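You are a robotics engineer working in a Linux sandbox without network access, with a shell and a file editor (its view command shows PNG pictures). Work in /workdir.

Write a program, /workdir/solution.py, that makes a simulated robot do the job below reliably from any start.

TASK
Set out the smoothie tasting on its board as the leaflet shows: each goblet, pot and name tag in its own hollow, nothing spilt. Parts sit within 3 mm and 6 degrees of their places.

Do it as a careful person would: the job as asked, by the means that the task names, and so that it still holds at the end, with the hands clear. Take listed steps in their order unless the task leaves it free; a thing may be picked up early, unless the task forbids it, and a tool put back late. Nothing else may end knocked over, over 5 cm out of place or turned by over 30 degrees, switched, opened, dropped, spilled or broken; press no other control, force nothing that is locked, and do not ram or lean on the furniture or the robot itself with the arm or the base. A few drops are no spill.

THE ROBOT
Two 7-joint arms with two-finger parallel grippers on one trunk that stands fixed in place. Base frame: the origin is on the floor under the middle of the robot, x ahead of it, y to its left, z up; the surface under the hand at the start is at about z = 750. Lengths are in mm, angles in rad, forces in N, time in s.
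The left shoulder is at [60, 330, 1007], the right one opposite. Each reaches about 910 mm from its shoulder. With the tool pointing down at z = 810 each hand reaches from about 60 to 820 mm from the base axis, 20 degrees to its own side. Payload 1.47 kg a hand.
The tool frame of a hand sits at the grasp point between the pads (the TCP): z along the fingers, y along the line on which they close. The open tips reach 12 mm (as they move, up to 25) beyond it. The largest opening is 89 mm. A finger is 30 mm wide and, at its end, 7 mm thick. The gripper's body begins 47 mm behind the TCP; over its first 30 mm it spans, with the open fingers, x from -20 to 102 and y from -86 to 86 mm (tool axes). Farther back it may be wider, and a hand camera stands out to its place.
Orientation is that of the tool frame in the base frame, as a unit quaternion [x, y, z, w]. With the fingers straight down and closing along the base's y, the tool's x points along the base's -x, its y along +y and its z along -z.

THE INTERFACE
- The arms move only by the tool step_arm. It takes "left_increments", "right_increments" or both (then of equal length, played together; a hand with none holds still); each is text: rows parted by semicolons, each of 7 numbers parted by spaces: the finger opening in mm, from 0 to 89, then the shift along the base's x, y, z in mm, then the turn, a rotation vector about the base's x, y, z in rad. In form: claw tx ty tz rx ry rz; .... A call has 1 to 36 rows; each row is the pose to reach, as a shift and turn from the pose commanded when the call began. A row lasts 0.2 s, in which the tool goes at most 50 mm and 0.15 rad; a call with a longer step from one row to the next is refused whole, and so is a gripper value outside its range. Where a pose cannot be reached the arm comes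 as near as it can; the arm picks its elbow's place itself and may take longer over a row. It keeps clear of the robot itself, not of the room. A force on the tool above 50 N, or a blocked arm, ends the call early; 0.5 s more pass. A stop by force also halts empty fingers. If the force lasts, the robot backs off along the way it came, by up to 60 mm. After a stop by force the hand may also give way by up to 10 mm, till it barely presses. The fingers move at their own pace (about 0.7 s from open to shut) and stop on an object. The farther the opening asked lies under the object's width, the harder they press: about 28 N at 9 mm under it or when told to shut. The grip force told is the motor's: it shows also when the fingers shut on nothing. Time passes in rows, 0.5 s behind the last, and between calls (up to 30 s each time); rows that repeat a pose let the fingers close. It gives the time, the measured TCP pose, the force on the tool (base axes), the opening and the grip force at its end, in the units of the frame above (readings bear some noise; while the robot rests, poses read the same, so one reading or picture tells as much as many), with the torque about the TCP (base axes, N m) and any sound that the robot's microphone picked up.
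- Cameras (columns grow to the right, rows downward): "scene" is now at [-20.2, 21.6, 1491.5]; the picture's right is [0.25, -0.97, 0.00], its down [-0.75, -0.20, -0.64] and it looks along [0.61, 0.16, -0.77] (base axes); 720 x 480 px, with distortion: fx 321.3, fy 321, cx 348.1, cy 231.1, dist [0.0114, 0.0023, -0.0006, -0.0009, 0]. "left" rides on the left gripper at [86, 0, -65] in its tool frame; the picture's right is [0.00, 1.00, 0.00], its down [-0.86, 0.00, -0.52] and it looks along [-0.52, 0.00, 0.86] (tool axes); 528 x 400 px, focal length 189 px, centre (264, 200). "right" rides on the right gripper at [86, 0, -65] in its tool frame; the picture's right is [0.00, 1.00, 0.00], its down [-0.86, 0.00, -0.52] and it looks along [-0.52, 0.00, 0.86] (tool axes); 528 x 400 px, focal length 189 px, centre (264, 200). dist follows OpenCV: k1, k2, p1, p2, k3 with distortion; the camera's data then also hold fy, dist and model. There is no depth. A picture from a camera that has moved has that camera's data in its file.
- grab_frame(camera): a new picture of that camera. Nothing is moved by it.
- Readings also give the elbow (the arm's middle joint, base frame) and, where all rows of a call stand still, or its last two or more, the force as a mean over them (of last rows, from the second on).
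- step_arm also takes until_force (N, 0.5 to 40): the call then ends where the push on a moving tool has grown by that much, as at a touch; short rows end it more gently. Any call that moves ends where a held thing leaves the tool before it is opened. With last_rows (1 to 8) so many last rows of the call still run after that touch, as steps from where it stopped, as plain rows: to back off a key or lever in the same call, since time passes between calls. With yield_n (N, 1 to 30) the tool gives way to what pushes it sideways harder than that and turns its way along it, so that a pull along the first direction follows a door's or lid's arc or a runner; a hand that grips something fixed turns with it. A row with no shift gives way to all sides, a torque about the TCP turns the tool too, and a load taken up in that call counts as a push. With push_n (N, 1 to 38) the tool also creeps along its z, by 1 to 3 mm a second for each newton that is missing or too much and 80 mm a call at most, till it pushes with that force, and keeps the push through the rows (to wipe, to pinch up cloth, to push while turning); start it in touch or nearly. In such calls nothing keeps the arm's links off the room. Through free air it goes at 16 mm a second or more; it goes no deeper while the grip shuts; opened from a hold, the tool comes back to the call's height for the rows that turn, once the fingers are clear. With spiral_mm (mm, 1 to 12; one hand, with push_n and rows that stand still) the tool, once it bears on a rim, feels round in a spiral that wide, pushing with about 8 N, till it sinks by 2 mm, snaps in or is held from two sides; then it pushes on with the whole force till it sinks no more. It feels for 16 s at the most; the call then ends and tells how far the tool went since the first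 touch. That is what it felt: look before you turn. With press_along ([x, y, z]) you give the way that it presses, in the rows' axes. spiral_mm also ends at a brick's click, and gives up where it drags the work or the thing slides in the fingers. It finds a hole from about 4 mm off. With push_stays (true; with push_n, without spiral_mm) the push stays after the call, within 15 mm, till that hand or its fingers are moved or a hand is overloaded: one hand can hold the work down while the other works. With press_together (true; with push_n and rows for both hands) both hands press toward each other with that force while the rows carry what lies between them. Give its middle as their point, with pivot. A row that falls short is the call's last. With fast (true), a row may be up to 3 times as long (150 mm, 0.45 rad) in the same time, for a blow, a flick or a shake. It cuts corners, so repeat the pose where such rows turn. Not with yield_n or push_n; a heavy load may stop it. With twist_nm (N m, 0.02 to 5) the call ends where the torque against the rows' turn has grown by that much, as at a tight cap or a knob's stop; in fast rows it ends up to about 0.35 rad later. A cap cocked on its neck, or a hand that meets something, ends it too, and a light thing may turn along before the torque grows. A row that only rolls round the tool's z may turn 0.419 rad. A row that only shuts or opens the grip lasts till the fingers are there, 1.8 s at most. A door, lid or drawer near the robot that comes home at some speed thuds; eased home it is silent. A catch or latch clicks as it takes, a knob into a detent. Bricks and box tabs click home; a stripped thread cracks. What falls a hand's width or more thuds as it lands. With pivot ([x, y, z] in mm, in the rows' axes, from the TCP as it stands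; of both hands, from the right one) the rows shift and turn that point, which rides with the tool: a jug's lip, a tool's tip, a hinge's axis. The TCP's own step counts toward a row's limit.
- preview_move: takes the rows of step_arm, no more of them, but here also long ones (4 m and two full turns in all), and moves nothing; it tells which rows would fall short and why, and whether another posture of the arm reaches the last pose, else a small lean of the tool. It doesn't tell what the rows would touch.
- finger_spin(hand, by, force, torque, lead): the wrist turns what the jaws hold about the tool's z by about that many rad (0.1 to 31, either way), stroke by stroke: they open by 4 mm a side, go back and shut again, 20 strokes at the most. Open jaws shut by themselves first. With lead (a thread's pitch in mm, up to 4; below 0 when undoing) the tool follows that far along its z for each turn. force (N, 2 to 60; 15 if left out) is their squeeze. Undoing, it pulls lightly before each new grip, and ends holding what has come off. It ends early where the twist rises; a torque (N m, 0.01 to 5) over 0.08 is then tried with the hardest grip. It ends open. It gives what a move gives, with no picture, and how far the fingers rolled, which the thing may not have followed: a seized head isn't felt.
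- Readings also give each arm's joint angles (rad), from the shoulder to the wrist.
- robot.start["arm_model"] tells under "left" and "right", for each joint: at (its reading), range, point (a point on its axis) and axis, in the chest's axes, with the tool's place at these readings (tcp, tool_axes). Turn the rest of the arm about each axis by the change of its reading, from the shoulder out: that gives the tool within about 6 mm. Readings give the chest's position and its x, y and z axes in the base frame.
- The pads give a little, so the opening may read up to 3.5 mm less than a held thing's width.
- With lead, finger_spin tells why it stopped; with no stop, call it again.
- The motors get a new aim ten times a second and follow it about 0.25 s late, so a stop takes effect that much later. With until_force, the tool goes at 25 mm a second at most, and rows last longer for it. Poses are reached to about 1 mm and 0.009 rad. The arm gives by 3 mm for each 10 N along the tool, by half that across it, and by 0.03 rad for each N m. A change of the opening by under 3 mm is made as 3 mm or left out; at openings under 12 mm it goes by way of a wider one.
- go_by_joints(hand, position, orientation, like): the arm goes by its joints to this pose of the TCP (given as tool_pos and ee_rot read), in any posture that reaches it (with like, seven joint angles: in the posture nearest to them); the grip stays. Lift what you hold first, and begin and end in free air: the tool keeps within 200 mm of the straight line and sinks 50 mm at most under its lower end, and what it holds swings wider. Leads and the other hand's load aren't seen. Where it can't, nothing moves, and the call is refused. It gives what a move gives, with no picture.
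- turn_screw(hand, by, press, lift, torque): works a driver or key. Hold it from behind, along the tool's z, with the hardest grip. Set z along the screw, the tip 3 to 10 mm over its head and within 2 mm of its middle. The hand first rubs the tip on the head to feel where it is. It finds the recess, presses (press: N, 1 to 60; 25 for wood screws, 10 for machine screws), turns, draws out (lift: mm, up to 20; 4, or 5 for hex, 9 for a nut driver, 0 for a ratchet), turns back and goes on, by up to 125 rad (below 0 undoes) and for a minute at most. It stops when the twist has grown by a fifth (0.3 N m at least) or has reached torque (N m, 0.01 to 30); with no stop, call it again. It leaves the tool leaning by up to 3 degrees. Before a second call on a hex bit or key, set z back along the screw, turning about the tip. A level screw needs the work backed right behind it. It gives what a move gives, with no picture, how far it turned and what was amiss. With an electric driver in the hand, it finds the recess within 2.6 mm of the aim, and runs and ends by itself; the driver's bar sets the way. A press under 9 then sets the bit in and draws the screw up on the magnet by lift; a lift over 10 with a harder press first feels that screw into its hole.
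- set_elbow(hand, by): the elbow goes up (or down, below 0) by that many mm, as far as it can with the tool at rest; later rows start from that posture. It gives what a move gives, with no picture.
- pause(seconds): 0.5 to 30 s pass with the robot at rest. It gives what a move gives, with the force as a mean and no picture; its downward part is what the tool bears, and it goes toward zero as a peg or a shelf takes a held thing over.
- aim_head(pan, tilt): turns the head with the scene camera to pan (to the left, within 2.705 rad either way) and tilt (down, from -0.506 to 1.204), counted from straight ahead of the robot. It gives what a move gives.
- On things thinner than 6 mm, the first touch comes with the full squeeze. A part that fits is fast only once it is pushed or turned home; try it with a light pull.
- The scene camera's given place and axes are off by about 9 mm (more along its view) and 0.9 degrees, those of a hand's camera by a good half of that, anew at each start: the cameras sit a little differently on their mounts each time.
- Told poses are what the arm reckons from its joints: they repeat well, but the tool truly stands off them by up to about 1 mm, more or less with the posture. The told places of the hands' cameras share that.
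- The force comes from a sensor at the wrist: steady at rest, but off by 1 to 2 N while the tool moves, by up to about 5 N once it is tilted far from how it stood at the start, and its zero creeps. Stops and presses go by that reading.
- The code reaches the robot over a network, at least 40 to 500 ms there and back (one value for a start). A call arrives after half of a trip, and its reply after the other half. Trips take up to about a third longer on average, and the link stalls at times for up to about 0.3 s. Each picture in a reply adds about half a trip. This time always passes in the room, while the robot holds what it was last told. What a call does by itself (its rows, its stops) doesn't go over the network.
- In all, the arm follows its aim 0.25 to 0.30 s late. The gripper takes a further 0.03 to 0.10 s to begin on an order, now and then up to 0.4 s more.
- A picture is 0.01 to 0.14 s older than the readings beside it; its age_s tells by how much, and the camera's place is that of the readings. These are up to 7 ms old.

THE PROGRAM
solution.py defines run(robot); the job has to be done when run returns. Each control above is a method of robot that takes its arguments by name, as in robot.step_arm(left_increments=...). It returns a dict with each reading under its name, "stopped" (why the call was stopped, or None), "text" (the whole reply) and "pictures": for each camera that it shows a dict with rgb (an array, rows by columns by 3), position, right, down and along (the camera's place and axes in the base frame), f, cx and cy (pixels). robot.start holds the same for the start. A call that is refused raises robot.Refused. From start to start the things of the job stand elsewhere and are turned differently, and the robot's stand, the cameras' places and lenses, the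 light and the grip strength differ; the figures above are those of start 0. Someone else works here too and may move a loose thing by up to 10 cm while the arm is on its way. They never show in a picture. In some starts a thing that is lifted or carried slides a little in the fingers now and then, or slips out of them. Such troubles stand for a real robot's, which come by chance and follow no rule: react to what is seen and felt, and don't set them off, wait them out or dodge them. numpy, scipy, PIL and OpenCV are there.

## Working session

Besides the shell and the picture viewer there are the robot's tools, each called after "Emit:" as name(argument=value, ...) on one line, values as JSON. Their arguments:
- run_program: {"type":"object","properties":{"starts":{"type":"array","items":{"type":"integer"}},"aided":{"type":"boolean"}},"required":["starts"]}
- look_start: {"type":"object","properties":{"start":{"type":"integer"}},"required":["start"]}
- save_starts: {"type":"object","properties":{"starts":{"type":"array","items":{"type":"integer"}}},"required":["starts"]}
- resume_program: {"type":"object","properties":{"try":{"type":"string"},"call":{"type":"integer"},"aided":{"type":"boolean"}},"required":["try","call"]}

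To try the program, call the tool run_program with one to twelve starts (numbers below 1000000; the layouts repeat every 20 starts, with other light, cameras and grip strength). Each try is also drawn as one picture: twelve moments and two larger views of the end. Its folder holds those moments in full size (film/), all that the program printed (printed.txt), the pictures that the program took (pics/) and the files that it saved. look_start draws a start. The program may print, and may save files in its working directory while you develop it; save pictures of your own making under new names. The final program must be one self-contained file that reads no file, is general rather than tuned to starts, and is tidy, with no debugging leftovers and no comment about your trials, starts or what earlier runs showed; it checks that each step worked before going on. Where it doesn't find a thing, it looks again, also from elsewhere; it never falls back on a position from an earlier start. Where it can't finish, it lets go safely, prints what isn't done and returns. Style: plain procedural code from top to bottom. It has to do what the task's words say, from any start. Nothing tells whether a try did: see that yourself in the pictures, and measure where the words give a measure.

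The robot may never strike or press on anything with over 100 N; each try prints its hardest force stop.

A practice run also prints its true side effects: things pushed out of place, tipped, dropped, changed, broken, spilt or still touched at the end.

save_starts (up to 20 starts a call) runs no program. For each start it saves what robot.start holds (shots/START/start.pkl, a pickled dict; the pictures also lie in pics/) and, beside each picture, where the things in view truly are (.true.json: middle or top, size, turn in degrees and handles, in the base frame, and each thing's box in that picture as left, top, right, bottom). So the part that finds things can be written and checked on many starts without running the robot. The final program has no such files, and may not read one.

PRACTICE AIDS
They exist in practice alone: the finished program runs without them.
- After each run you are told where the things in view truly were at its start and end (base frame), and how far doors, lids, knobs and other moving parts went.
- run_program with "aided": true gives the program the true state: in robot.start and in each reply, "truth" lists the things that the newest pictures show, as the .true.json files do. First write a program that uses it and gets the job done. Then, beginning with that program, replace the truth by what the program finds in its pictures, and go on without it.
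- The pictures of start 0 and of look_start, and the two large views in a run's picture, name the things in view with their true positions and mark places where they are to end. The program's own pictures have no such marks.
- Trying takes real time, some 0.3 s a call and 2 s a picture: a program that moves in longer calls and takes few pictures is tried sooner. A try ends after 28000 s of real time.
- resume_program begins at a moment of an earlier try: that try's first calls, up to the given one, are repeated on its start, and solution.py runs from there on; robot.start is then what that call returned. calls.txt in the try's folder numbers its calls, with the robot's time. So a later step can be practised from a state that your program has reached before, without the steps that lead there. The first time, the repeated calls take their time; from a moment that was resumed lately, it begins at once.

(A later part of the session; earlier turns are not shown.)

View /workdir/runs/002_start1/pics/000_scene.png

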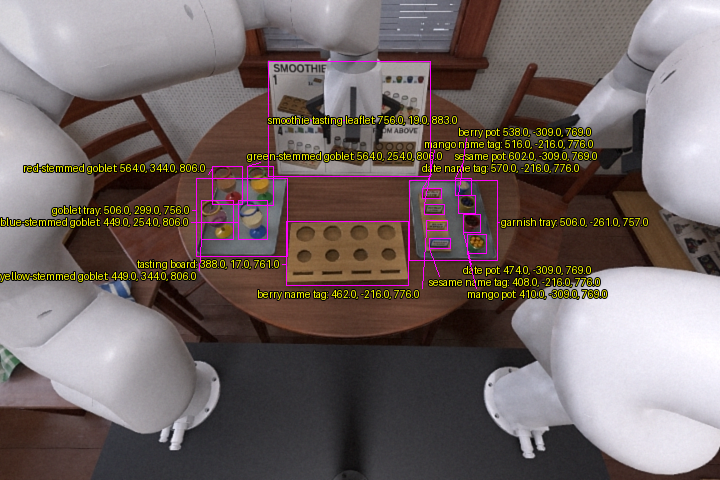

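```bash
cd /workdir; cat > tr.py <<'E'
import json,glob,pickle
def truth(s):
    T={}
    for c in ['scene','left','right']:
        for t in json.load(open(f'shots/{s}/pics/000_{c}.true.json'))['things']:
            T[t['name']]=t
    return T
if __name__=='__main__':
  for s in range(20):
    T=truth(s); d=pickle.load(open(f'shots/{s}/start.pkl','rb'))
    print('==',s,d['left_tool_pos'],d['right_tool_pos'],d['head pan, tilt'],d['chest position'], d['pictures']['scene']['position'])
    for n in sorted(T,key=lambda n:n.split()[::-1]):
        t=T[n]; print('  ',n,t['centre'],t['size'],t['yaw'],t['tilt'],{k:v for k,v in t.items() if k not in('name','centre','size','yaw','tilt','box')})
E
python3 tr.py | head -220; python3 -c "import cv2,scipy,numpy,PIL;print(cv2.__version__,scipy.__version__,numpy.__version__,PIL.__version__)"; python3 -c "import matplotlib"; python3 -c "import torch"; python3 -c "import sklearn"; which gcc g++ cc
```

```text
== 0 [392.6, 245.9, 1094.1] [380.1, -93.8, 1086.2] [0.257, 0.883] [-0.1, -0.1, 1006.9] [ -20.2   21.6 1491.5]
   tasting board [496.0, 219.0, 761.0] [290.0, 170.0, 23.0] -90.0 0 {'foot_top_z': [750.0, 773.0]}
   blue-stemmed goblet [548.0, 454.0, 806.0] [51.0, 51.0, 105.0] -90.0 0 {'foot_top_z': [754.0, 859.0]}
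   green-stemmed goblet [663.0, 454.0, 806.0] [51.0, 51.0, 105.0] -90.0 0 {'foot_top_z': [754.0, 859.0]}
   red-stemmed goblet [663.0, 544.0, 806.0] [51.0, 51.0, 105.0] -90.0 0 {'foot_top_z': [754.0, 859.0]}
   yellow-stemmed goblet [548.0, 544.0, 806.0] [51.0, 51.0, 105.0] -90.0 0 {'foot_top_z': [754.0, 859.0]}
   berry pot [638.0, -109.0, 769.0] [42.0, 42.0, 30.0] -90.0 0 {'foot_top_z': [754.0, 784.0]}
   date pot [574.0, -109.0, 769.0] [42.0, 42.0, 30.0] -90.0 0 {'foot_top_z': [754.0, 784.0]}
   mango pot [510.0, -109.0, 769.0] [42.0, 42.0, 30.0] -90.0 0 {'foot_top_z': [754.0, 784.0]}
   sesame pot [702.0, -109.0, 769.0] [42.0, 42.0, 30.0] -90.0 0 {'foot_top_z': [754.0, 784.0]}
   berry name tag [562.0, -16.0, 776.0] [46.0, 6.0, 44.0] -90.0 0 {'foot_top_z': [754.0, 798.0]}
   date name tag [670.0, -16.0, 776.0] [46.0, 6.0, 44.0] -90.0 0 {'foot_top_z': [754.0, 798.0]}
   mango name tag [616.0, -16.0, 776.0] [46.0, 6.0, 44.0] -90.0 0 {'foot_top_z': [754.0, 798.0]}
   sesame name tag [508.0, -16.0, 776.0] [46.0, 6.0, 44.0] -90.0 0 {'foot_top_z': [754.0, 798.0]}
   garnish tray [606.0, -61.0, 757.0] [200.0, 260.0, 14.0] -90.0 0 {'foot_top_z': [750.0, 764.0]}
== 1 [494.5, 5.7, 1042.4] [410.6, -395.5, 1063.5] [0.016, 0.976] [-0.1, -0.1, 1007.0] [-2.3600e+01  1.2000e+00  1.4839e+03]
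   tasting board [388.0, 17.0, 761.0] [290.0, 170.0, 23.0] -88.0 0 {'foot_top_z': [750.0, 773.0]}
   blue-stemmed goblet [449.0, 254.0, 806.0] [51.0, 51.0, 105.0] -90.0 0 {'foot_top_z': [754.0, 859.0]}
   green-stemmed goblet [564.0, 254.0, 806.0] [51.0, 51.0, 105.0] -90.0 0 {'foot_top_z': [754.0, 859.0]}
   red-stemmed goblet [564.0, 344.0, 806.0] [51.0, 51.0, 105.0] -90.0 0 {'foot_top_z': [754.0, 859.0]}
   yellow-stemmed goblet [449.0, 344.0, 806.0] [51.0, 51.0, 105.0] -90.0 0 {'foot_top_z': [754.0, 859.0]}
   smoothie tasting leaflet [756.0, 19.0, 883.0] [420.0, 193.0, 265.0] -90.0 0 {'foot_top_z': [750.0, 1015.0]}
   berry pot [538.0, -309.0, 769.0] [42.0, 42.0, 30.0] -90.0 0 {'foot_top_z': [754.0, 784.0]}
   date pot [474.0, -309.0, 769.0] [42.0, 42.0, 30.0] -90.0 0 {'foot_top_z': [754.0, 784.0]}
   mango pot [410.0, -309.0, 769.0] [42.0, 42.0, 30.0] -90.0 0 {'foot_top_z': [754.0, 784.0]}
   sesame pot [602.0, -309.0, 769.0] [42.0, 42.0, 30.0] -90.0 0 {'foot_top_z': [754.0, 784.0]}
   berry name tag [462.0, -216.0, 776.0] [46.0, 6.0, 44.0] -90.0 0 {'foot_top_z': [754.0, 798.0]}
   date name tag [570.0, -216.0, 776.0] [46.0, 6.0, 44.0] -90.0 0 {'foot_top_z': [754.0, 798.0]}
   mango name tag [516.0, -216.0, 776.0] [46.0, 6.0, 44.0] -90.0 0 {'foot_top_z': [754.0, 798.0]}
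   sesame name tag [408.0, -216.0, 776.0] [46.0, 6.0, 44.0] -90.0 0 {'foot_top_z': [754.0, 798.0]}
   garnish tray [506.0, -261.0, 757.0] [200.0, 260.0, 14.0] -90.0 0 {'foot_top_z': [750.0, 764.0]}
   goblet tray [506.0, 299.0, 756.0] [200.0, 260.0, 12.0] -90.0 0 {'foot_top_z': [750.0, 762.0]}
== 2 [447.4, 119.0, 998.3] [459.3, -276.6, 1018.4] [0.195, 0.948] [0.0, 0.2, 1007.0] [ -23.3   15.5 1486.1]
   tasting board [396.0, 119.0, 761.0] [290.0, 170.0, 23.0] -90.0 0 {'foot_top_z': [750.0, 773.0]}
   blue-stemmed goblet [449.0, 354.0, 806.0] [51.0, 51.0, 105.0] -90.0 0 {'foot_top_z': [754.0, 859.0]}
   green-stemmed goblet [564.0, 354.0, 806.0] [51.0, 51.0, 105.0] -90.0 0 {'foot_top_z': [754.0, 859.0]}
   red-stemmed goblet [564.0, 444.0, 806.0] [51.0, 51.0, 105.0] -90.0 0 {'foot_top_z': [754.0, 859.0]}
   yellow-stemmed goblet [449.0, 444.0, 806.0] [51.0, 51.0, 105.0] -90.0 0 {'foot_top_z': [754.0, 859.0]}
   smoothie tasting leaflet [756.0, 119.0, 883.0] [420.0, 193.0, 265.0] -90.0 0 {'foot_top_z': [750.0, 1015.0]}
   berry pot [538.0, -209.0, 769.0] [42.0, 42.0, 30.0] -90.0 0 {'foot_top_z': [754.0, 784.0]}
   date pot [474.0, -209.0, 769.0] [42.0, 42.0, 30.0] -90.0 0 {'foot_top_z': [754.0, 784.0]}
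   mango pot [410.0, -209.0, 769.0] [42.0, 42.0, 30.0] -90.0 0 {'foot_top_z': [754.0, 784.0]}
   sesame pot [602.0, -209.0, 769.0] [42.0, 42.0, 30.0] -90.0 0 {'foot_top_z': [754.0, 784.0]}
   berry name tag [462.0, -116.0, 776.0] [46.0, 6.0, 44.0] -90.0 0 {'foot_top_z': [754.0, 798.0]}
   date name tag [570.0, -116.0, 776.0] [46.0, 6.0, 44.0] -90.0 0 {'foot_top_z': [754.0, 798.0]}
   mango name tag [516.0, -116.0, 776.0] [46.0, 6.0, 44.0] -90.0 0 {'foot_top_z': [754.0, 798.0]}
   sesame name tag [408.0, -116.0, 776.0] [46.0, 6.0, 44.0] -90.0 0 {'foot_top_z': [754.0, 798.0]}
   garnish tray [506.0, -161.0, 757.0] [200.0, 260.0, 14.0] -90.0 0 {'foot_top_z': [750.0, 764.0]}
   goblet tray [506.0, 399.0, 756.0] [200.0, 260.0, 12.0] -90.0 0 {'foot_top_z': [750.0, 762.0]}
== 3 [373.7, 116.2, 1091.2] [384.9, -258.2, 1102.7] [0.075, 0.894] [-0.1, -0.1, 1007.0] [ -18.4    6.3 1490.6]
   tasting board [496.0, 69.0, 761.0] [290.0, 170.0, 23.0] -90.0 0 {'foot_top_z': [750.0, 773.0]}
   blue-stemmed goblet [549.0, 304.0, 806.0] [51.0, 51.0, 105.0] -90.0 0 {'foot_top_z': [754.0, 859.0]}
   green-stemmed goblet [664.0, 304.0, 806.0] [51.0, 51.0, 105.0] -90.0 0 {'foot_top_z': [754.0, 859.0]}
   red-stemmed goblet [664.0, 394.0, 806.0] [51.0, 51.0, 105.0] -90.0 0 {'foot_top_z': [754.0, 859.0]}
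   yellow-stemmed goblet [549.0, 394.0, 806.0] [51.0, 51.0, 105.0] -90.0 0 {'foot_top_z': [754.0, 859.0]}
   berry pot [638.0, -259.0, 769.0] [42.0, 42.0, 30.0] -90.0 0 {'foot_top_z': [754.0, 784.0]}
   date pot [574.0, -259.0, 769.0] [42.0, 42.0, 30.0] -90.0 0 {'foot_top_z': [754.0, 784.0]}
   mango pot [510.0, -259.0, 769.0] [42.0, 42.0, 30.0] -90.0 0 {'foot_top_z': [754.0, 784.0]}
   sesame pot [702.0, -259.0, 769.0] [42.0, 42.0, 30.0] -90.0 0 {'foot_top_z': [754.0, 784.0]}
   berry name tag [562.0, -166.0, 776.0] [46.0, 6.0, 44.0] -90.0 0 {'foot_top_z': [754.0, 798.0]}
   date name tag [670.0, -166.0, 776.0] [46.0, 6.0, 44.0] -90.0 0 {'foot_top_z': [754.0, 798.0]}
   mango name tag [616.0, -166.0, 776.0] [46.0, 6.0, 44.0] -90.0 0 {'foot_top_z': [754.0, 798.0]}
   sesame name tag [508.0, -166.0, 776.0] [46.0, 6.0, 44.0] -90.0 0 {'foot_top_z': [754.0, 798.0]}
   garnish tray [606.0, -211.0, 757.0] [200.0, 260.0, 14.0] -90.0 0 {'foot_top_z': [750.0, 764.0]}
== 4 [456.6, 73.6, 1027.1] [483.7, -434.4, 995.7] [-0.028, 0.906] [-0.1, 0.1, 1006.9] [ -19.    -2.3 1489.5]
   tasting board [496.0, 19.0, 761.0] [290.0, 170.0, 23.0] -90.0 0 {'foot_top_z': [750.0, 773.0]}
   blue-stemmed goblet [549.0, 254.0, 806.0] [51.0, 51.0, 105.0] -90.0 0 {'foot_top_z': [754.0, 859.0]}
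   green-stemmed goblet [664.0, 254.0, 806.0] [51.0, 51.0, 105.0] -90.0 0 {'foot_top_z': [754.0, 859.0]}
   red-stemmed goblet [664.0, 344.0, 806.0] [51.0, 51.0, 105.0] -90.0 0 {'foot_top_z': [754.0, 859.0]}
   yellow-stemmed goblet [549.0, 344.0, 806.0] [51.0, 51.0, 105.0] -90.0 0 {'foot_top_z': [754.0, 859.0]}
   smoothie tasting leaflet [856.0, 19.0, 883.0] [420.0, 193.0, 265.0] -90.0 0 {'foot_top_z': [750.0, 1015.0]}
   berry pot [638.0, -309.0, 769.0] [42.0, 42.0, 30.0] -90.0 0 {'foot_top_z': [754.0, 784.0]}
   date pot [574.0, -309.0, 769.0] [42.0, 42.0, 30.0] -90.0 0 {'foot_top_z': [754.0, 784.0]}
   mango pot [510.0, -309.0, 769.0] [42.0, 42.0, 30.0] -90.0 0 {'foot_top_z': [754.0, 784.0]}
   sesame pot [702.0, -309.0, 769.0] [42.0, 42.0, 30.0] -90.0 0 {'foot_top_z': [754.0, 784.0]}
   berry name tag [562.0, -216.0, 776.0] [46.0, 6.0, 44.0] -90.0 0 {'foot_top_z': [754.0, 798.0]}
   date name tag [670.0, -216.0, 776.0] [46.0, 6.0, 44.0] -90.0 0 {'foot_top_z': [754.0, 798.0]}
   mango name tag [616.0, -216.0, 776.0] [46.0, 6.0, 44.0] -90.0 0 {'foot_top_z': [754.0, 798.0]}
   sesame name tag [508.0, -216.0, 776.0] [46.0, 6.0, 44.0] -90.0 0 {'foot_top_z': [754.0, 798.0]}
   garnish tray [606.0, -261.0, 757.0] [200.0, 260.0, 14.0] -90.0 0 {'foot_top_z': [750.0, 764.0]}
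   goblet tray [606.0, 299.0, 756.0] [200.0, 260.0, 12.0] -90.0 0 {'foot_top_z': [750.0, 762.0]}
== 5 [453.8, 89.2, 1028.9] [425.2, -279.1, 1077.2] [0.017, 0.888] [0.2, -0.1, 1006.9] [ -17.8    1.5 1490.9]
   tasting board [546.0, 69.0, 761.0] [290.0, 170.0, 23.0] -90.0 0 {'foot_top_z': [750.0, 773.0]}
   blue-stemmed goblet [599.0, 304.0, 806.0] [51.0, 51.0, 105.0] -90.0 0 {'foot_top_z': [754.0, 859.0]}
   green-stemmed goblet [714.0, 304.0, 806.0] [51.0, 51.0, 105.0] -90.0 0 {'foot_top_z': [754.0, 859.0]}
   red-stemmed goblet [714.0, 394.0, 806.0] [51.0, 51.0, 105.0] -90.0 0 {'foot_top_z': [754.0, 859.0]}
   yellow-stemmed goblet [599.0, 394.0, 806.0] [51.0, 51.0, 105.0] -90.0 0 {'foot_top_z': [754.0, 859.0]}
   berry pot [688.0, -259.0, 769.0] [42.0, 42.0, 30.0] -90.0 0 {'foot_top_z': [754.0, 784.0]}
   date pot [624.0, -259.0, 769.0] [42.0, 42.0, 30.0] -90.0 0 {'foot_top_z': [754.0, 784.0]}
   mango pot [560.0, -259.0, 769.0] [42.0, 42.0, 30.0] -90.0 0 {'foot_top_z': [754.0, 784.0]}
   sesame pot [752.0, -259.0, 769.0] [42.0, 42.0, 30.0] -90.0 0 {'foot_top_z': [754.0, 784.0]}
   berry name tag [612.0, -166.0, 776.0] [46.0, 6.0, 44.0] -90.0 0 {'foot_top_z': [754.0, 798.0]}
   date name tag [720.0, -166.0, 776.0] [46.0, 6.0, 44.0] -90.0 0 {'foot_top_z': [754.0, 798.0]}
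   mango name tag [666.0, -166.0, 776.0] [46.0, 6.0, 44.0] -90.0 0 {'foot_top_z': [754.0, 798.0]}
   sesame name tag [558.0, -166.0, 776.0] [46.0, 6.0, 44.0] -90.0 0 {'foot_top_z': [754.0, 798.0]}
   garnish tray [656.0, -211.0, 757.0] [200.0, 260.0, 14.0] -90.0 0 {'foot_top_z': [750.0, 764.0]}
   goblet tray [656.0, 349.0, 756.0] [200.0, 260.0, 12.0] -90.0 0 {'foot_top_z': [750.0, 762.0]}
== 6 [416.4, 201.6, 1030.9] [371.6, -123.7, 1091.8] [0.168, 0.864] [0.0, -0.1, 1007.0] [ -17.4   14.3 1493.1]
   tasting board [546.0, 169.0, 761.0] [290.0, 170.0, 23.0] -90.0 0 {'foot_top_z': [750.0, 773.0]}
   blue-stemmed goblet [599.0, 404.0, 806.0] [51.0, 51.0, 105.0] -90.0 0 {'foot_top_z': [754.0, 859.0]}
   green-stemmed goblet [714.0, 404.0, 806.0] [51.0, 51.0, 105.0] -90.0 0 {'foot_top_z': [754.0, 859.0]}
   red-stemmed goblet [714.0, 494.0, 806.0] [51.0, 51.0, 105.0] -90.0 0 {'foot_top_z': [754.0, 859.0]}
   yellow-stemmed goblet [599.0, 494.0, 806.0] [51.0, 51.0, 105.0] -90.0 0 {'foot_top_z': [754.0, 859.0]}
   berry pot [688.0, -159.0, 769.0] [42.0, 42.0, 30.0] -90.0 0 {'foot_top_z': [754.0, 784.0]}
   date pot [624.0, -159.0, 769.0] [42.0, 42.0, 30.0] -90.0 0 {'foot_top_z': [754.0, 784.0]}
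   mango pot [560.0, -159.0, 769.0] [42.0, 42.0, 30.0] -90.0 0 {'foot_top_z': [754.0, 784.0]}
   sesame pot [752.0, -159.0, 769.0] [42.0, 42.0, 30.0] -90.0 0 {'foot_top_z': [754.0, 784.0]}
   berry name tag [612.0, -66.0, 776.0] [46.0, 6.0, 44.0] -90.0 0 {'foot_top_z': [754.0, 798.0]}
   date name tag [720.0, -66.0, 776.0] [46.0, 6.0, 44.0] -90.0 0 {'foot_top_z': [754.0, 798.0]}
   mango name tag [666.0, -66.0, 776.0] [46.0, 6.0, 44.0] -90.0 0 {'foot_top_z': [754.0, 798.0]}
   sesame name tag [558.0, -66.0, 776.0] [46.0, 6.0, 44.0] -90.0 0 {'foot_top_z': [754.0, 798.0]}
   garnish tray [656.0, -111.0, 757.0] [200.0, 260.0, 14.0] -90.0 0 {'foot_top_z': [750.0, 764.0]}
   goblet tray [656.0, 449.0, 756.0] [200.0, 260.0, 12.0] -90.0 0 {'foot_top_z': [750.0, 762.0]}
== 7 [424.6, 184.4, 1082.8] [402.2, -228.9, 1059.4] [0.194, 0.874] [0.1, 0.0, 1007.1] [ -18.5   16.5 1492.1]
   tasting board [496.0, 119.0, 761.0] [290.0, 170.0, 23.0] -90.0 0 {'foot_top_z': [750.0, 773.0]}
   blue-stemmed goblet [549.0, 354.0, 806.0] [51.0, 51.0, 105.0] -90.0 0 {'foot_top_z': [754.0, 859.0]}
   green-stemmed goblet [664.0, 354.0, 806.0] [51.0, 51.0, 105.0] -90.0 0 {'foot_top_z': [754.0, 859.0]}
   red-stemmed goblet [664.0, 444.0, 806.0] [51.0, 51.0, 105.0] -90.0 0 {'foot_top_z': [754.0, 859.0]}
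   yellow-stemmed goblet [549.0, 444.0, 806.0] [51.0, 51.0, 105.0] -90.0 0 {'foot_top_z': [754.0, 859.0]}
   berry pot [638.0, -209.0, 769.0] [42.0, 42.0, 30.0] -90.0 0 {'foot_top_z': [754.0, 784.0]}
   date pot [574.0, -209.0, 769.0] [42.0, 42.0, 30.0] -90.0 0 {'foot_top_z': [754.0, 784.0]}
   mango pot [510.0, -209.0, 769.0] [42.0, 42.0, 30.0] -90.0 0 {'foot_top_z': [754.0, 784.0]}
   sesame pot [702.0, -209.0, 769.0] [42.0, 42.0, 30.0] -90.0 0 {'foot_top_z': [754.0, 784.0]}
   berry name tag [562.0, -116.0, 776.0] [46.0, 6.0, 44.0] -90.0 0 {'foot_top_z': [754.0, 798.0]}
   date name tag [670.0, -116.0, 776.0] [46.0, 6.0, 44.0] -90.0 0 {'foot_top_z': [754.0, 798.0]}
   mango name tag [616.0, -116.0, 776.0] [46.0, 6.0, 44.0] -90.0 0 {'foot_top_z': [754.0, 798.0]}
   sesame name tag [508.0, -116.0, 776.0] [46.0, 6.0, 44.0] -90.0 0 {'foot_top_z': [754.0, 798.0]}
   garnish tray [606.0, -161.0, 757.0] [200.0, 260.0, 14.0] -90.0 0 {'foot_top_z': [750.0, 764.0]}
   goblet tray [606.0, 399.0, 756.0] [200.0, 260.0, 12.0] -90.0 0 {'foot_top_z': [750.0, 762.0]}
== 8 [451.8, 100.1, 999.2] [413.6, -208.0, 1078.0] [0.161, 0.859] [-0.1, -0.1, 1007.1] [ -17.1   13.8 1493.5]
   tasting board [546.0, 69.0, 761.0] [290.0, 170.0, 23.0] -90.0 0 {'foot_top_z': [750.0, 773.0]}
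   blue-stemmed goblet [599.0, 304.0, 806.0] [51.0, 51.0, 105.0] -90.0 0 {'foot_top_z': [754.0, 859.0]}
   green-stemmed goblet [714.0, 304.0, 806.0] [51.0, 51.0, 105.0] -90.0 0 {'foot_top_z': [754.0, 859.0]}
   red-stemmed goblet [714.0, 394.0, 806.0] [51.0, 51.0, 105.0] -90.0 0 {'foot_top_z': [754.0, 859.0]}
   yellow-stemmed goblet [599.0, 394.0, 806.0] [51.0, 51.0, 105.0] -90.0 0 {'foot_top_z': [754.0, 859.0]}
   berry pot [688.0, -259.0, 769.0] [42.0, 42.0, 30.0] -90.0 0 {'foot_top_z': [754.0, 784.0]}
   date pot [624.0, -259.0, 769.0] [42.0, 42.0, 30.0] -90.0 0 {'foot_top_z': [754.0, 784.0]}
   mango pot [560.0, -259.0, 769.0] [42.0, 42.0, 30.0] -90.0 0 {'foot_top_z': [754.0, 784.0]}
   sesame pot [752.0, -259.0, 769.0] [42.0, 42.0, 30.0] -90.0 0 {'foot_top_z': [754.0, 784.0]}
   berry name tag [612.0, -166.0, 776.0] [46.0, 6.0, 44.0] -90.0 0 {'foot_top_z': [754.0, 798.0]}
   date name tag [720.0, -166.0, 776.0] [46.0, 6.0, 44.0] -90.0 0 {'foot_top_z': [754.0, 798.0]}
   mango name tag [666.0, -166.0, 776.0] [46.0, 6.0, 44.0] -90.0 0 {'foot_top_z': [754.0, 798.0]}
   sesame name tag [558.0, -166.0, 776.0] [46.0, 6.0, 44.0] -90.0 0 {'foot_top_z': [754.0, 798.0]}
   garnish tray [656.0, -211.0, 757.0] [200.0, 260.0, 14.0] -90.0 0 {'foot_top_z': [750.0, 764.0]}
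   goblet tray [656.0, 349.0, 756.0] [200.0, 260.0, 12.0] -90.0 0 {'foot_top_z': [750.0, 762.0]}
== 9 [387.1, 59.2, 1083.2] [571.4, -341.2, 995.0] [0.155, 0.925] [0.0, -0.1, 1007.2] [ -21.1   12.7 1488. ]
   tasting board [446.0, 69.0, 761.0] [290.0, 170.0, 23.0] -90.0 0 {'foot_top_z': [750.0, 773.0]}
   blue-stemmed goblet [498.0, 304.0, 806.0] [51.0, 51.0, 105.0] -90.0 0 {'foot_top_z': [754.0, 859.0]}
   green-stemmed goblet [613.0, 304.0, 806.0] [51.0, 51.0, 105.0] -90.0 0 {'foot_top_z': [754.0, 859.0]}
   red-stemmed goblet [613.0, 394.0, 806.0] [51.0, 51.0, 105.0] -90.0 0 {'foot_top_z': [754.0, 859.0]}
   yellow-stemmed goblet [498.0, 394.0, 806.0] [51.0, 51.0, 105.0] -90.0 0 {'foot_top_z': [754.0, 859.0]}
   berry pot [588.0, -259.0, 769.0] [42.0, 42.0, 30.0] -90.0 0 {'foot_top_z': [754.0, 784.0]}
   date pot [524.0, -259.0, 769.0] [42.0, 42.0, 30.0] -90.0 0 {'foot_top_z': [754.0, 784.0]}
   mango pot [460.0, -259.0, 769.0] [42.0, 42.0, 30.0] -90.0 0 {'foot_top_z': [754.0, 784.0]}
   sesame pot [652.0, -259.0, 769.0] [42.0, 42.0, 30.0] -90.0 0 {'foot_top_z': [754.0, 784.0]}
   berry name tag [512.0, -166.0, 776.0] [46.0, 6.0, 44.0] -90.0 0 {'foot_top_z': [754.0, 798.0]}
   date name tag [620.0, -166.0, 776.0] [46.0, 6.0, 44.0] -90.0 0 {'foot_top_z': [754.0, 798.0]}
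   mango name tag [566.0, -166.0, 776.0] [46.0, 6.0, 44.0] -90.0 0 {'foot_top_z': [754.0, 798.0]}
   sesame name tag [458.0, -166.0, 776.0] [46.0, 6.0, 44.0] -90.0 0 {'foot_top_z': [754.0, 798.0]}
   garnish tray [556.0, -211.0, 757.0] [200.0, 260.0, 14.0] -90.0 0 {'foot_top_z': [750.0, 764.0]}
== 10 [526.1, 96.8, 1002.4] [542.9, -323.8, 1011.6] [0.38, 0.799] [-0.1, -0.1, 1007.0] [ -18.9   33.3 1498.7]
   tasting board [446.0, 69.0, 761.0] [290.0, 170.0, 23.0] -90.0 0 {'foot_top_z': [750.0, 773.0]}
   blue-stemmed goblet [499.0, 304.0, 806.0] [51.0, 51.0, 105.0] -90.0 0 {'foot_top_z': [754.0, 859.0]}
   green-stemmed goblet [614.0, 304.0, 806.0] [51.0, 51.0, 105.0] -90.0 0 {'foot_top_z': [754.0, 859.0]}
   red-stemmed goblet [614.0, 394.0, 806.0] [51.0, 51.0, 105.0] -90.0 0 {'foot_top_z': [754.0, 859.0]}
   yellow-stemmed goblet [499.0, 394.0, 806.0] [51.0, 51.0, 105.0] -90.0 0 {'foot_top_z': [754.0, 859.0]}
   smoothie tasting leaflet [806.0, 69.0, 883.0] [420.0, 193.0, 265.0] -90.0 0 {'foot_top_z': [750.0, 1015.0]}
   berry pot [588.0, -259.0, 769.0] [42.0, 42.0, 30.0] -90.0 0 {'foot_top_z': [754.0, 784.0]}
   date pot [524.0, -259.0, 769.0] [42.0, 42.0, 30.0] -90.0 0 {'foot_top_z': [754.0, 784.0]}
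   mango pot [460.0, -259.0, 769.0] [42.0, 42.0, 30.0] -90.0 0 {'foot_top_z': [754.0, 784.0]}
   sesame pot [652.0, -259.0, 769.0] [42.0, 42.0, 30.0] -90.0 0 {'foot_top_z': [754.0, 784.0]}
   berry name tag [512.0, -166.0, 776.0] [46.0, 6.0, 44.0] -90.0 0 {'foot_top_z': [754.0, 798.0]}
   date name tag [620.0, -166.0, 776.0] [46.0, 6.0, 44.0] -90.0 0 {'foot_top_z': [754.0, 798.0]}
   mango name tag [566.0, -166.0, 776.0] [46.0, 6.0, 44.0] -90.0 0 {'foot_top_z': [754.0, 798.0]}
   sesame name tag [458.0, -166.0, 776.0] [46.0, 6.0, 44.0] -90.0 0 {'foot_top_z': [754.0, 798.0]}
   garnish tray [556.0, -211.0, 757.0] [200.0, 260.0, 14.0] -90.0 0 {'foot_top_z': [750.0, 764.0]}
   goblet tray [556.0, 349.0, 756.0] [200.0, 260.0, 12.0] -90.0 0 {'foot_top_z': [750.0, 762.0]}
== 11 [428.7, 174.6, 1046.6] [437.5, -149.9, 1019.1] [0.276, 0.902] [0.1, -0.2, 1006.9] [ -21.7   22.6 1489.9]
   tasting board [446.0, 169.0, 761.0] [290.0, 170.0, 23.0] -90.0 0 {'foot_top_z': [750.0, 773.0]}
   blue-stemmed goblet [499.0, 404.0, 806.0] [51.0, 51.0, 105.0] -90.0 0 {'foot_top_z': [754.0, 859.0]}
   green-stemmed goblet [614.0, 404.0, 806.0] [51.0, 51.0, 105.0] -90.0 0 {'foot_top_z': [754.0, 859.0]}
   red-stemmed goblet [614.0, 494.0, 806.0] [51.0, 51.0, 105.0] -90.0 0 {'foot_top_z': [754.0, 859.0]}
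   yellow-stemmed goblet [499.0, 494.0, 806.0] [51.0, 51.0, 105.0] -90.0 0 {'foot_top_z': [754.0, 859.0]}
   smoothie tasting leaflet [806.0, 169.0, 883.0] [420.0, 193.0, 265.0] -90.0 0 {'foot_top_z': [750.0, 1015.0]}
   berry pot [588.0, -159.0, 769.0] [42.0, 42.0, 30.0] -90.0 0 {'foot_top_z': [754.0, 784.0]}
   date pot [524.0, -159.0, 769.0] [42.0, 42.0, 30.0] -90.0 0 {'foot_top_z': [754.0, 784.0]}
   mango pot [460.0, -159.0, 769.0] [42.0, 42.0, 30.0] -90.0 0 {'foot_top_z': [754.0, 784.0]}
   sesame pot [652.0, -159.0, 769.0] [42.0, 42.0, 30.0] -90.0 0 {'foot_top_z': [754.0, 784.0]}
   berry name tag [512.0, -66.0, 776.0] [46.0, 6.0, 44.0] -90.0 0 {'foot_top_z': [754.0, 798.0]}
   date name tag [620.0, -66.0, 776.0] [46.0, 6.0, 44.0] -90.0 0 {'foot_top_z': [754.0, 798.0]}
   mango name tag [566.0, -66.0, 776.0] [46.0, 6.0, 44.0] -90.0 0 {'foot_top_z': [754.0, 798.0]}
   sesame name tag [458.0, -66.0, 776.0] [46.0, 6.0, 44.0] -90.0 0 {'foot_top_z': [754.0, 798.0]}
   garnish tray [556.0, -111.0, 757.0] [200.0, 260.0, 14.0] -90.0 0 {'foot_top_z': [750.0, 764.0]}
   goblet tray [556.0, 449.0, 756.0] [200.0, 260.0, 12.0] -90.0 0 {'foot_top_z': [750.0, 762.0]}
== 12 [460.7, 41.6, 993.7] [462.3, -462.8, 1010.0] [0.0, 1.004] [0.1, -0.1, 1006.9] [ -25.7   -0.  1481.7]
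   tasting board [389.0, 18.0, 761.0] [290.0, 170.0, 23.0] -88.0 0 {'foot_top_z': [750.0, 773.0]}
   blue-stemmed goblet [449.0, 254.0, 806.0] [51.0, 51.0, 105.0] -90.0 0 {'foot_top_z': [754.0, 859.0]}
   green-stemmed goblet [564.0, 254.0, 806.0] [51.0, 51.0, 105.0] -90.0 0 {'foot_top_z': [754.0, 859.0]}
   red-stemmed goblet [564.0, 344.0, 806.0] [51.0, 51.0, 105.0] -90.0 0 {'foot_top_z': [754.0, 859.0]}
   yellow-stemmed goblet [449.0, 344.0, 806.0] [51.0, 51.0, 105.0] -90.0 0 {'foot_top_z': [754.0, 859.0]}
   smoothie tasting leaflet [756.0, 19.0, 883.0] [420.0, 193.0, 265.0] -90.0 0 {'foot_top_z': [750.0, 1015.0]}
   berry pot [538.0, -309.0, 769.0] [42.0, 42.0, 30.0] -90.0 0 {'foot_top_z': [754.0, 784.0]}
   date pot [474.0, -309.0, 769.0] [42.0, 42.0, 30.0] -90.0 0 {'foot_top_z': [754.0, 784.0]}
   mango pot [410.0, -309.0, 769.0] [42.0, 42.0, 30.0] -90.0 0 {'foot_top_z': [754.0, 784.0]}
   sesame pot [602.0, -309.0, 769.0] [42.0, 42.0, 30.0] -90.0 0 {'foot_top_z': [754.0, 784.0]}
   berry name tag [462.0, -216.0, 776.0] [46.0, 6.0, 44.0] -90.0 0 {'foot_top_z': [754.0, 798.0]}
   date name tag [570.0, -216.0, 776.0] [46.0, 6.0, 44.0] -90.0 0 {'foot_top_z': [754.0, 798.0]}
   mango name tag [516.0, -216.0, 776.0] [46.0, 6.0, 44.0] -90.0 0 {'foot_top_z': [754.0, 798.0]}
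   sesame name tag [408.0, -216.0, 776.0] [46.0, 6.0, 44.0] -90.0 0 {'foot_top_z': [754.0, 798.0]}
   garnish tray [506.0, -261.0, 757.0] [200.0, 260.0, 14.0] -90.0 0 {'foot_top_z': [750.0, 764.0]}
   goblet tray [506.0, 299.0, 756.0] [200.0, 260.0, 12.0] -90.0 0 {'foot_top_z': [750.0, 762.0]}
== 13 [460.7, 45.2, 997.3] [459.4, -446.3, 1001.4] [-0.016, 0.986] [-0.1, 0.0, 1006.8] [-2.4500e+01 -1.2000e+00  1.4831e+03]
   tasting board [396.0, 19.0, 761.0] [290.0, 170.0, 23.0] -90.0 0 {'foot_top_z': [750.0, 773.0]}
   blue-stemmed goblet [448.0, 254.0, 806.0] [51.0, 51.0, 105.0] -90.0 0 {'foot_top_z': [754.0, 859.0]}
   green-stemmed goblet [563.0, 254.0, 806.0] [51.0, 51.0, 105.0] -90.0 0 {'foot_top_z': [754.0, 859.0]}
   red-stemmed goblet [563.0, 344.0, 806.0] [51.0, 51.0, 105.0] -90.0 0 {'foot_top_z': [754.0, 859.0]}
   yellow-stemmed goblet [448.0, 344.0, 806.0] [51.0, 51.0, 105.0] -90.0 0 {'foot_top_z': [754.0, 859.0]}
   smoothie tasting leaflet [756.0, 19.0, 883.0] [420.0, 193.0, 265.0] -90.0 0 {'foot_top_z': [750.0, 1015.0]}
   berry pot [538.0, -309.0, 769.0] [42.0, 42.0, 30.0] -90.0 0 {'foot_top_z': [754.0, 784.0]}
   date pot [474.0, -309.0, 769.0] [42.0, 42.0, 30.0] -90.0 0 {'foot_top_z': [754.0, 784.0]}
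4.12.0 1.16.1 2.3.5 12.3.0Traceback (most recent call last):
  File "<string>", line 1, in <module>
    import matplotlib
ModuleNotFoundError: No module named 'matplotlib'
Traceback (most recent call last):
  File "<string>", line 1, in <module>
    import torch
ModuleNotFoundError: No module named 'torch'
Traceback (most recent call last):
  File "<string>", line 1, in <module>
    import sklearn
ModuleNotFoundError: No module named 'sklearn'
which: no gcc in (/usr/local/sbin:/usr/local/bin:/usr/sbin:/usr/bin:/sbin:/bin)
which: no g++ in (/usr/local/sbin:/usr/local/bin:/usr/sbin:/usr/bin:/sbin:/bin)
which: no cc in (/usr/local/sbin:/usr/local/bin:/usr/sbin:/usr/bin:/sbin:/bin)
```

```bash
cd /workdir; python3 -c "
from PIL import Image
import numpy as np
for k in range(0,20,4):
    W=Image.new('RGB',(1440,960))
    for i in range(4):
        W.paste(Image.open(f'shots/{k+i}/pics/000_scene.png'),((i%2)*720,(i//2)*480))
    W.save(f'pics/sc{k}.png')
"
```

```text
(no output)
```

View /workdir/pics/sc0.png

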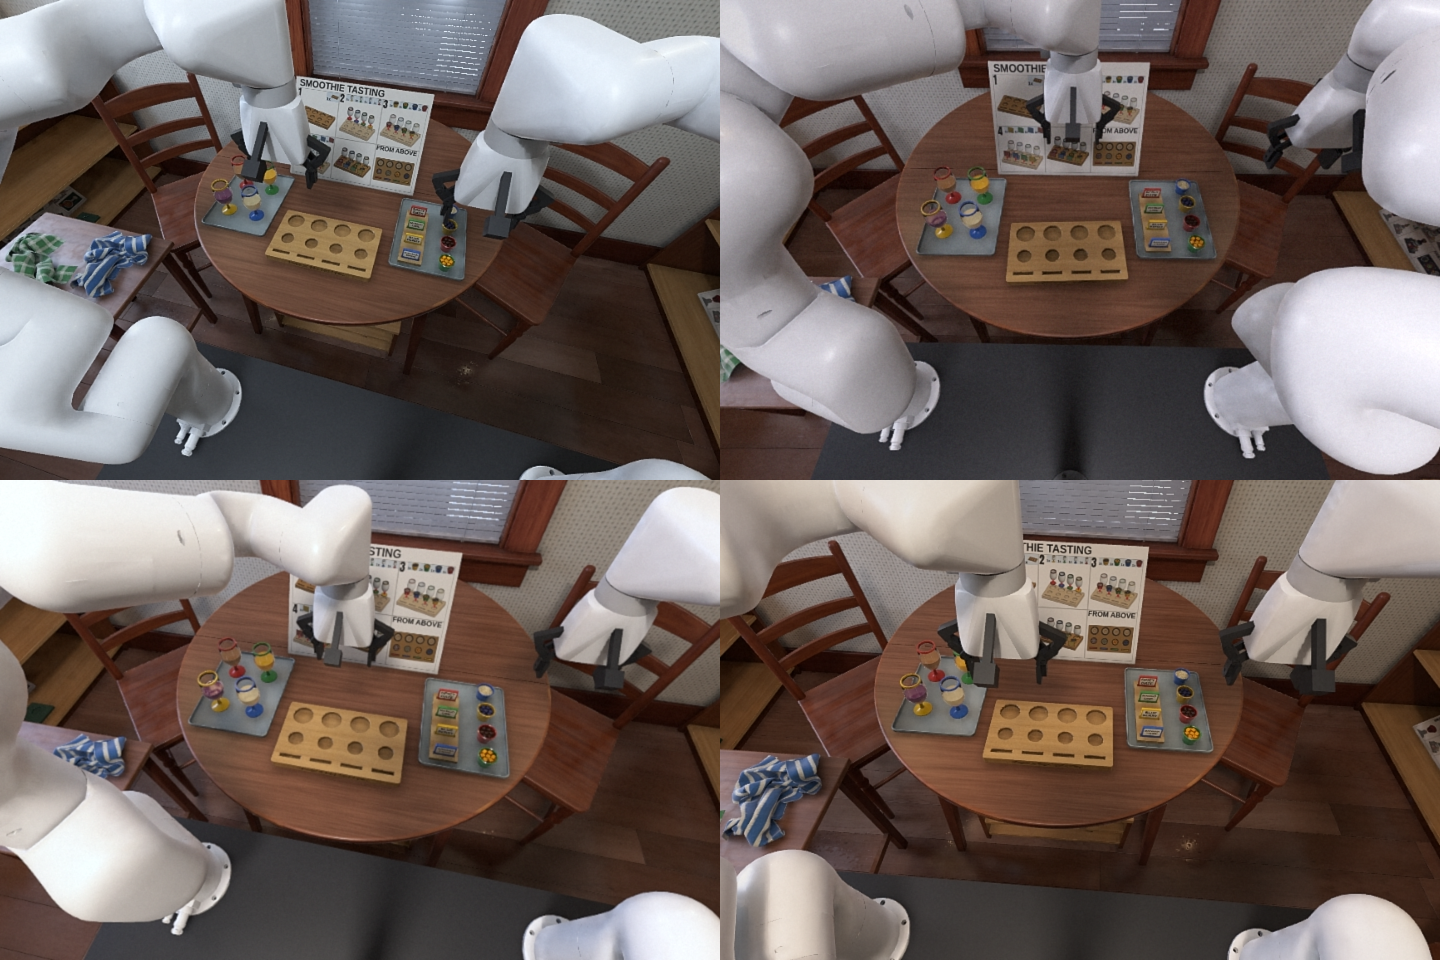

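```bash
cd /workdir; python3 -c "
from tr import *
import numpy as np
for s in range(20):
    T=truth(s); d=pickle.load(open(f'shots/{s}/start.pkl','rb'))
    ref=np.array(T['mango pot']['centre'][:2]) if 'mango pot' in T else np.zeros(2)
    print(s,ref,' '.join(n.split()[0][:3]+n.split()[-1][0]+':%d,%d,%d'%(*(np.array(T[n]['centre'][:2])-ref),T[n]['yaw']+90) for n in sorted(T,key=lambda n:n.split()[::-1])))
    print('     ',d['left_tool_pos'],d['right_tool_pos'],d['left_ee_rot'],d['right_ee_rot'],d['left_joint angles'],d['right_joint angles'])
"
python3 -c "
from PIL import Image
im=Image.open('shots/0/pics/000_left.png').rotate(180).crop((130,0,430,270)).resize((1200,1080),Image.BICUBIC).save('pics/a.png')
"
```

```text
0 [ 510. -109.] tasb:-14,328,0 blug:38,563,0 greg:153,563,0 redg:153,653,0 yelg:38,653,0 berp:128,0,0 datp:64,0,0 manp:0,0,0 sesp:192,0,0 bert:52,93,0 datt:160,93,0 mant:106,93,0 sest:-2,93,0 gart:96,48,0
      [392.6, 245.9, 1094.1] [380.1, -93.8, 1086.2] [-0.001, 1.0, 0.001, 0.001] [0.0, 1.0, 0.0, 0.0] [1.456, -0.773, -0.777, 2.075, -0.517, 1.66, -2.349] [0.801, -0.274, -0.141, 1.979, -0.038, 1.433, -2.47]
1 [ 410. -309.] tasb:-22,326,2 blug:39,563,0 greg:154,563,0 redg:154,653,0 yelg:39,653,0 smol:346,328,0 berp:128,0,0 datp:64,0,0 manp:0,0,0 sesp:192,0,0 bert:52,93,0 datt:160,93,0 mant:106,93,0 sest:-2,93,0 gart:96,48,0 gobt:96,608,0
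      [494.5, 5.7, 1042.4] [410.6, -395.5, 1063.5] [-0.001, 1.0, 0.0, 0.0] [0.0, 1.0, 0.0, 0.0] [0.323, 0.232, 0.368, 1.552, -0.086, 1.372, -2.442] [-1.098, -0.578, 0.688, 2.152, 0.356, 1.464, 2.608]
2 [ 410. -209.] tasb:-14,328,0 blug:39,563,0 greg:154,563,0 redg:154,653,0 yelg:39,653,0 smol:346,328,0 berp:128,0,0 datp:64,0,0 manp:0,0,0 sesp:192,0,0 bert:52,93,0 datt:160,93,0 mant:106,93,0 sest:-2,93,0 gart:96,48,0 gobt:96,608,0
      [447.4, 119.0, 998.3] [459.3, -276.6, 1018.4] [0.0, 1.0, 0.001, 0.0] [0.001, 1.0, 0.0, 0.0] [0.468, -0.113, 0.031, 2.077, 0.003, 1.18, -2.646] [1.485, -0.661, -1.061, 2.119, -0.572, 1.415, -2.51]
3 [ 510. -259.] tasb:-14,328,0 blug:39,563,0 greg:154,563,0 redg:154,653,0 yelg:39,653,0 berp:128,0,0 datp:64,0,0 manp:0,0,0 sesp:192,0,0 bert:52,93,0 datt:160,93,0 mant:106,93,0 sest:-2,93,0 gart:96,48,0
      [373.7, 116.2, 1091.2] [384.9, -258.2, 1102.7] [0.0, 1.0, 0.0, 0.0] [0.002, 1.0, 0.0, 0.001] [1.058, -0.36, -0.372, 2.018, -0.129, 1.463, -2.421] [1.309, -0.735, -0.703, 2.08, -0.45, 1.653, -2.431]
4 [ 510. -309.] tasb:-14,328,0 blug:39,563,0 greg:154,563,0 redg:154,653,0 yelg:39,653,0 smol:346,328,0 berp:128,0,0 datp:64,0,0 manp:0,0,0 sesp:192,0,0 bert:52,93,0 datt:160,93,0 mant:106,93,0 sest:-2,93,0 gart:96,48,0 gobt:96,608,0
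      [456.6, 73.6, 1027.1] [483.7, -434.4, 995.7] [0.001, 1.0, 0.002, 0.0] [0.0, 1.0, 0.0, 0.0] [0.438, -0.021, 0.136, 1.89, 0.0, 1.274, -2.571] [-1.173, -0.204, 0.867, 2.094, 0.168, 1.185, 2.763]
5 [ 560. -259.] tasb:-14,328,0 blug:39,563,0 greg:154,563,0 redg:154,653,0 yelg:39,653,0 berp:128,0,0 datp:64,0,0 manp:0,0,0 sesp:192,0,0 bert:52,93,0 datt:160,93,0 mant:106,93,0 sest:-2,93,0 gart:96,48,0 gobt:96,608,0
      [453.8, 89.2, 1028.9] [425.2, -279.1, 1077.2] [0.001, 1.0, 0.0, 0.001] [0.0, 1.0, 0.001, 0.001] [0.49, -0.059, 0.056, 1.929, 0.003, 1.271, -2.597] [1.522, -0.826, -0.906, 2.047, -0.62, 1.66, -2.398]
6 [ 560. -159.] tasb:-14,328,0 blug:39,563,0 greg:154,563,0 redg:154,653,0 yelg:39,653,0 berp:128,0,0 datp:64,0,0 manp:0,0,0 sesp:192,0,0 bert:52,93,0 datt:160,93,0 mant:106,93,0 sest:-2,93,0 gart:96,48,0 gobt:96,608,0
      [416.4, 201.6, 1030.9] [371.6, -123.7, 1091.8] [0.0, 1.0, 0.0, 0.0] [0.0, 1.0, 0.0, 0.0] [0.668, -0.353, -0.278, 2.196, -0.099, 1.286, -2.707] [1.047, -0.382, -0.368, 2.033, -0.134, 1.468, -2.424]
7 [ 510. -209.] tasb:-14,328,0 blug:39,563,0 greg:154,563,0 redg:154,653,0 yelg:39,653,0 berp:128,0,0 datp:64,0,0 manp:0,0,0 sesp:192,0,0 bert:52,93,0 datt:160,93,0 mant:106,93,0 sest:-2,93,0 gart:96,48,0 gobt:96,608,0
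      [424.6, 184.4, 1082.8] [402.2, -228.9, 1059.4] [0.0, 1.0, 0.0, 0.0] [0.0, 1.0, -0.001, 0.0] [0.674, -0.3, -0.246, 2.007, -0.073, 1.428, -2.693] [1.34, -0.651, -0.773, 2.155, -0.438, 1.494, -2.423]
8 [ 560. -259.] tasb:-14,328,0 blug:39,563,0 greg:154,563,0 redg:154,653,0 yelg:39,653,0 berp:128,0,0 datp:64,0,0 manp:0,0,0 sesp:192,0,0 bert:52,93,0 datt:160,93,0 mant:106,93,0 sest:-2,93,0 gart:96,48,0 gobt:96,608,0
      [451.8, 100.1, 999.2] [413.6, -208.0, 1078.0] [0.0, 1.0, 0.0, 0.0] [0.0, 1.0, 0.0, 0.0] [0.475, -0.07, 0.054, 2.026, 0.003, 1.185, -2.615] [1.389, -0.565, -0.789, 2.058, -0.391, 1.51, -2.431]
9 [ 460. -259.] tasb:-14,328,0 blug:38,563,0 greg:153,563,0 redg:153,653,0 yelg:38,653,0 berp:128,0,0 datp:64,0,0 manp:0,0,0 sesp:192,0,0 bert:52,93,0 datt:160,93,0 mant:106,93,0 sest:-2,93,0 gart:96,48,0
      [387.1, 59.2, 1083.2] [571.4, -341.2, 995.0] [0.001, 1.0, 0.0, 0.0] [0.0, 1.0, 0.0, 0.001] [0.644, -0.183, 0.042, 1.904, 0.009, 1.421, -2.459] [1.909, -0.723, -1.541, 1.766, -0.73, 1.443, -2.651]
10 [ 460. -259.] tasb:-14,328,0 blug:39,563,0 greg:154,563,0 redg:154,653,0 yelg:39,653,0 smol:346,328,0 berp:128,0,0 datp:64,0,0 manp:0,0,0 sesp:192,0,0 bert:52,93,0 datt:160,93,0 mant:106,93,0 sest:-2,93,0 gart:96,48,0 gobt:96,608,0
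      [526.1, 96.8, 1002.4] [542.9, -323.8, 1011.6] [0.0, 1.0, 0.0, 0.0] [0.001, 1.0, 0.0, 0.001] [0.075, 0.164, 0.422, 1.754, -0.072, 1.237, -2.627] [1.758, -0.511, -1.484, 1.864, -0.522, 1.358, -2.731]
11 [ 460. -159.] tasb:-14,328,0 blug:39,563,0 greg:154,563,0 redg:154,653,0 yelg:39,653,0 smol:346,328,0 berp:128,0,0 datp:64,0,0 manp:0,0,0 sesp:192,0,0 bert:52,93,0 datt:160,93,0 mant:106,93,0 sest:-2,93,0 gart:96,48,0 gobt:96,608,0
      [428.7, 174.6, 1046.6] [437.5, -149.9, 1019.1] [0.0, 1.0, 0.0, 0.0] [0.0, 1.0, 0.0, -0.001] [0.689, -0.278, -0.255, 2.089, -0.072, 1.323, -2.679] [1.454, -0.337, -0.888, 2.096, -0.271, 1.276, -2.466]
12 [ 410. -309.] tasb:-21,327,2 blug:39,563,0 greg:154,563,0 redg:154,653,0 yelg:39,653,0 smol:346,328,0 berp:128,0,0 datp:64,0,0 manp:0,0,0 sesp:192,0,0 bert:52,93,0 datt:160,93,0 mant:106,93,0 sest:-2,93,0 gart:96,48,0 gobt:96,608,0
      [460.7, 41.6, 993.7] [462.3, -462.8, 1010.0] [0.0, 1.0, 0.0, 0.0] [0.0, 1.0, -0.001, 0.0] [0.452, 0.065, 0.176, 1.888, -0.012, 1.19, -2.51] [-1.19, -0.262, 0.791, 2.103, 0.195, 1.23, 2.66]
13 [ 410. -309.] tasb:-14,328,0 blug:38,563,0 greg:153,563,0 redg:153,653,0 yelg:38,653,0 smol:346,328,0 berp:128,0,0 datp:64,0,0 manp:0,0,0 sesp:192,0,0 bert:52,93,0 datt:160,93,0 mant:106,93,0 sest:-2,93,0 gart:96,48,0 gobt:96,608,0
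      [460.7, 45.2, 997.3] [459.4, -446.3, 1001.4] [-0.001, 1.0, 0.0, 0.0] [0.0, 1.0, 0.0, -0.001] [0.471, 0.056, 0.15, 1.888, -0.009, 1.199, -2.517] [-1.161, -0.293, 0.792, 2.149, 0.222, 1.211, 2.672]
14 [ 560. -209.] tasb:-21,323,1 blug:39,563,0 greg:154,563,0 redg:154,653,0 yelg:39,653,0 berp:128,0,0 datp:64,0,0 manp:0,0,0 sesp:192,0,0 bert:52,93,0 datt:160,93,0 mant:106,93,0 sest:-2,93,0 gobt:96,608,0
      [421.3, 191.0, 1057.2] [350.3, -174.8, 1102.8] [0.001, 1.0, 0.0, 0.001] [0.0, 1.0, 0.001, -0.001] [0.675, -0.326, -0.26, 2.101, -0.084, 1.356, -2.698] [1.049, -0.55, -0.398, 2.11, -0.202, 1.546, -2.431]
15 [ 410. -159.] tasb:-26,326,1 blug:38,563,0 greg:153,563,0 redg:153,653,0 yelg:38,653,0 smol:346,328,0 berp:128,0,0 datp:64,0,0 manp:0,0,0 sesp:192,0,0 bert:52,93,0 datt:160,93,0 mant:106,93,0 sest:-2,93,0 gart:96,48,0 gobt:96,608,0
      [424.9, 183.3, 1042.3] [441.7, -136.4, 1062.5] [0.0, 1.0, 0.0, 0.0] [0.0, 1.0, 0.0, 0.0] [0.684, -0.302, -0.262, 2.121, -0.08, 1.314, -2.688] [0.981, -0.197, -0.461, 1.953, -0.089, 1.367, -2.595]
16 [ 560. -109.] tasb:-14,328,0 blug:39,563,0 greg:154,563,0 redg:154,653,0 yelg:39,653,0 berp:128,0,0 datp:64,0,0 manp:0,0,0 sesp:192,0,0 bert:52,93,0 datt:160,93,0 mant:106,93,0 sest:-2,93,0 gobt:96,608,0
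      [463.2, 304.8, 1042.5] [379.2, -572.0, 1069.5] [0.001, 1.0, 0.0, 0.0] [0.0, 1.0, -0.001, 0.0] [1.201, -0.483, -0.929, 2.072, -0.387, 1.388, -2.737] [-0.768, -0.269, 0.105, 2.025, 0.028, 1.384, 2.468]
17 [ 510. -259.] tasb:-14,328,0 blug:39,563,0 greg:154,563,0 redg:154,653,0 yelg:39,653,0 berp:128,0,0 datp:64,0,0 manp:0,0,0 sesp:192,0,0 bert:52,93,0 datt:160,93,0 mant:106,93,0 sest:-2,93,0 gart:96,48,0 gobt:96,608,0
      [437.1, 151.9, 1066.2] [444.3, -328.7, 1018.8] [0.001, 1.0, 0.001, 0.001] [0.0, 1.0, 0.0, 0.0] [0.702, -0.218, -0.23, 1.979, -0.052, 1.374, -2.656] [1.169, -0.604, -0.93, 2.185, -0.485, 1.372, -2.705]
18 [ 460. -209.] tasb:-30,329,-2 blug:39,563,0 greg:154,563,0 redg:154,653,0 yelg:39,653,0 berp:128,0,0 datp:64,0,0 manp:0,0,0 sesp:192,0,0 bert:52,93,0 datt:160,93,0 mant:106,93,0 sest:-2,93,0 gart:96,48,0
      [364.8, 141.9, 1083.9] [430.0, -170.0, 1052.8] [0.0, 1.0, 0.0, 0.0] [-0.002, 1.0, 0.0, 0.002] [1.072, -0.45, -0.401, 2.1, -0.171, 1.463, -2.417] [1.475, -0.449, -0.871, 2.053, -0.346, 1.396, -2.429]
19 [ 460. -259.] tasb:-14,328,0 blug:39,563,0 greg:154,563,0 redg:154,653,0 yelg:39,653,0 smol:346,328,0 berp:128,0,0 datp:64,0,0 manp:0,0,0 sesp:192,0,0 bert:52,93,0 datt:160,93,0 mant:106,93,0 sest:-2,93,0 gart:96,48,0 gobt:96,608,0
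      [456.6, 74.4, 1045.4] [402.3, -229.3, 1038.0] [0.0, 1.0, 0.0, 0.0] [-0.001, 1.0, 0.0, 0.002] [0.489, -0.024, 0.082, 1.845, 0.002, 1.323, -2.571] [1.344, -0.667, -0.798, 2.217, -0.464, 1.44, -2.412]
```

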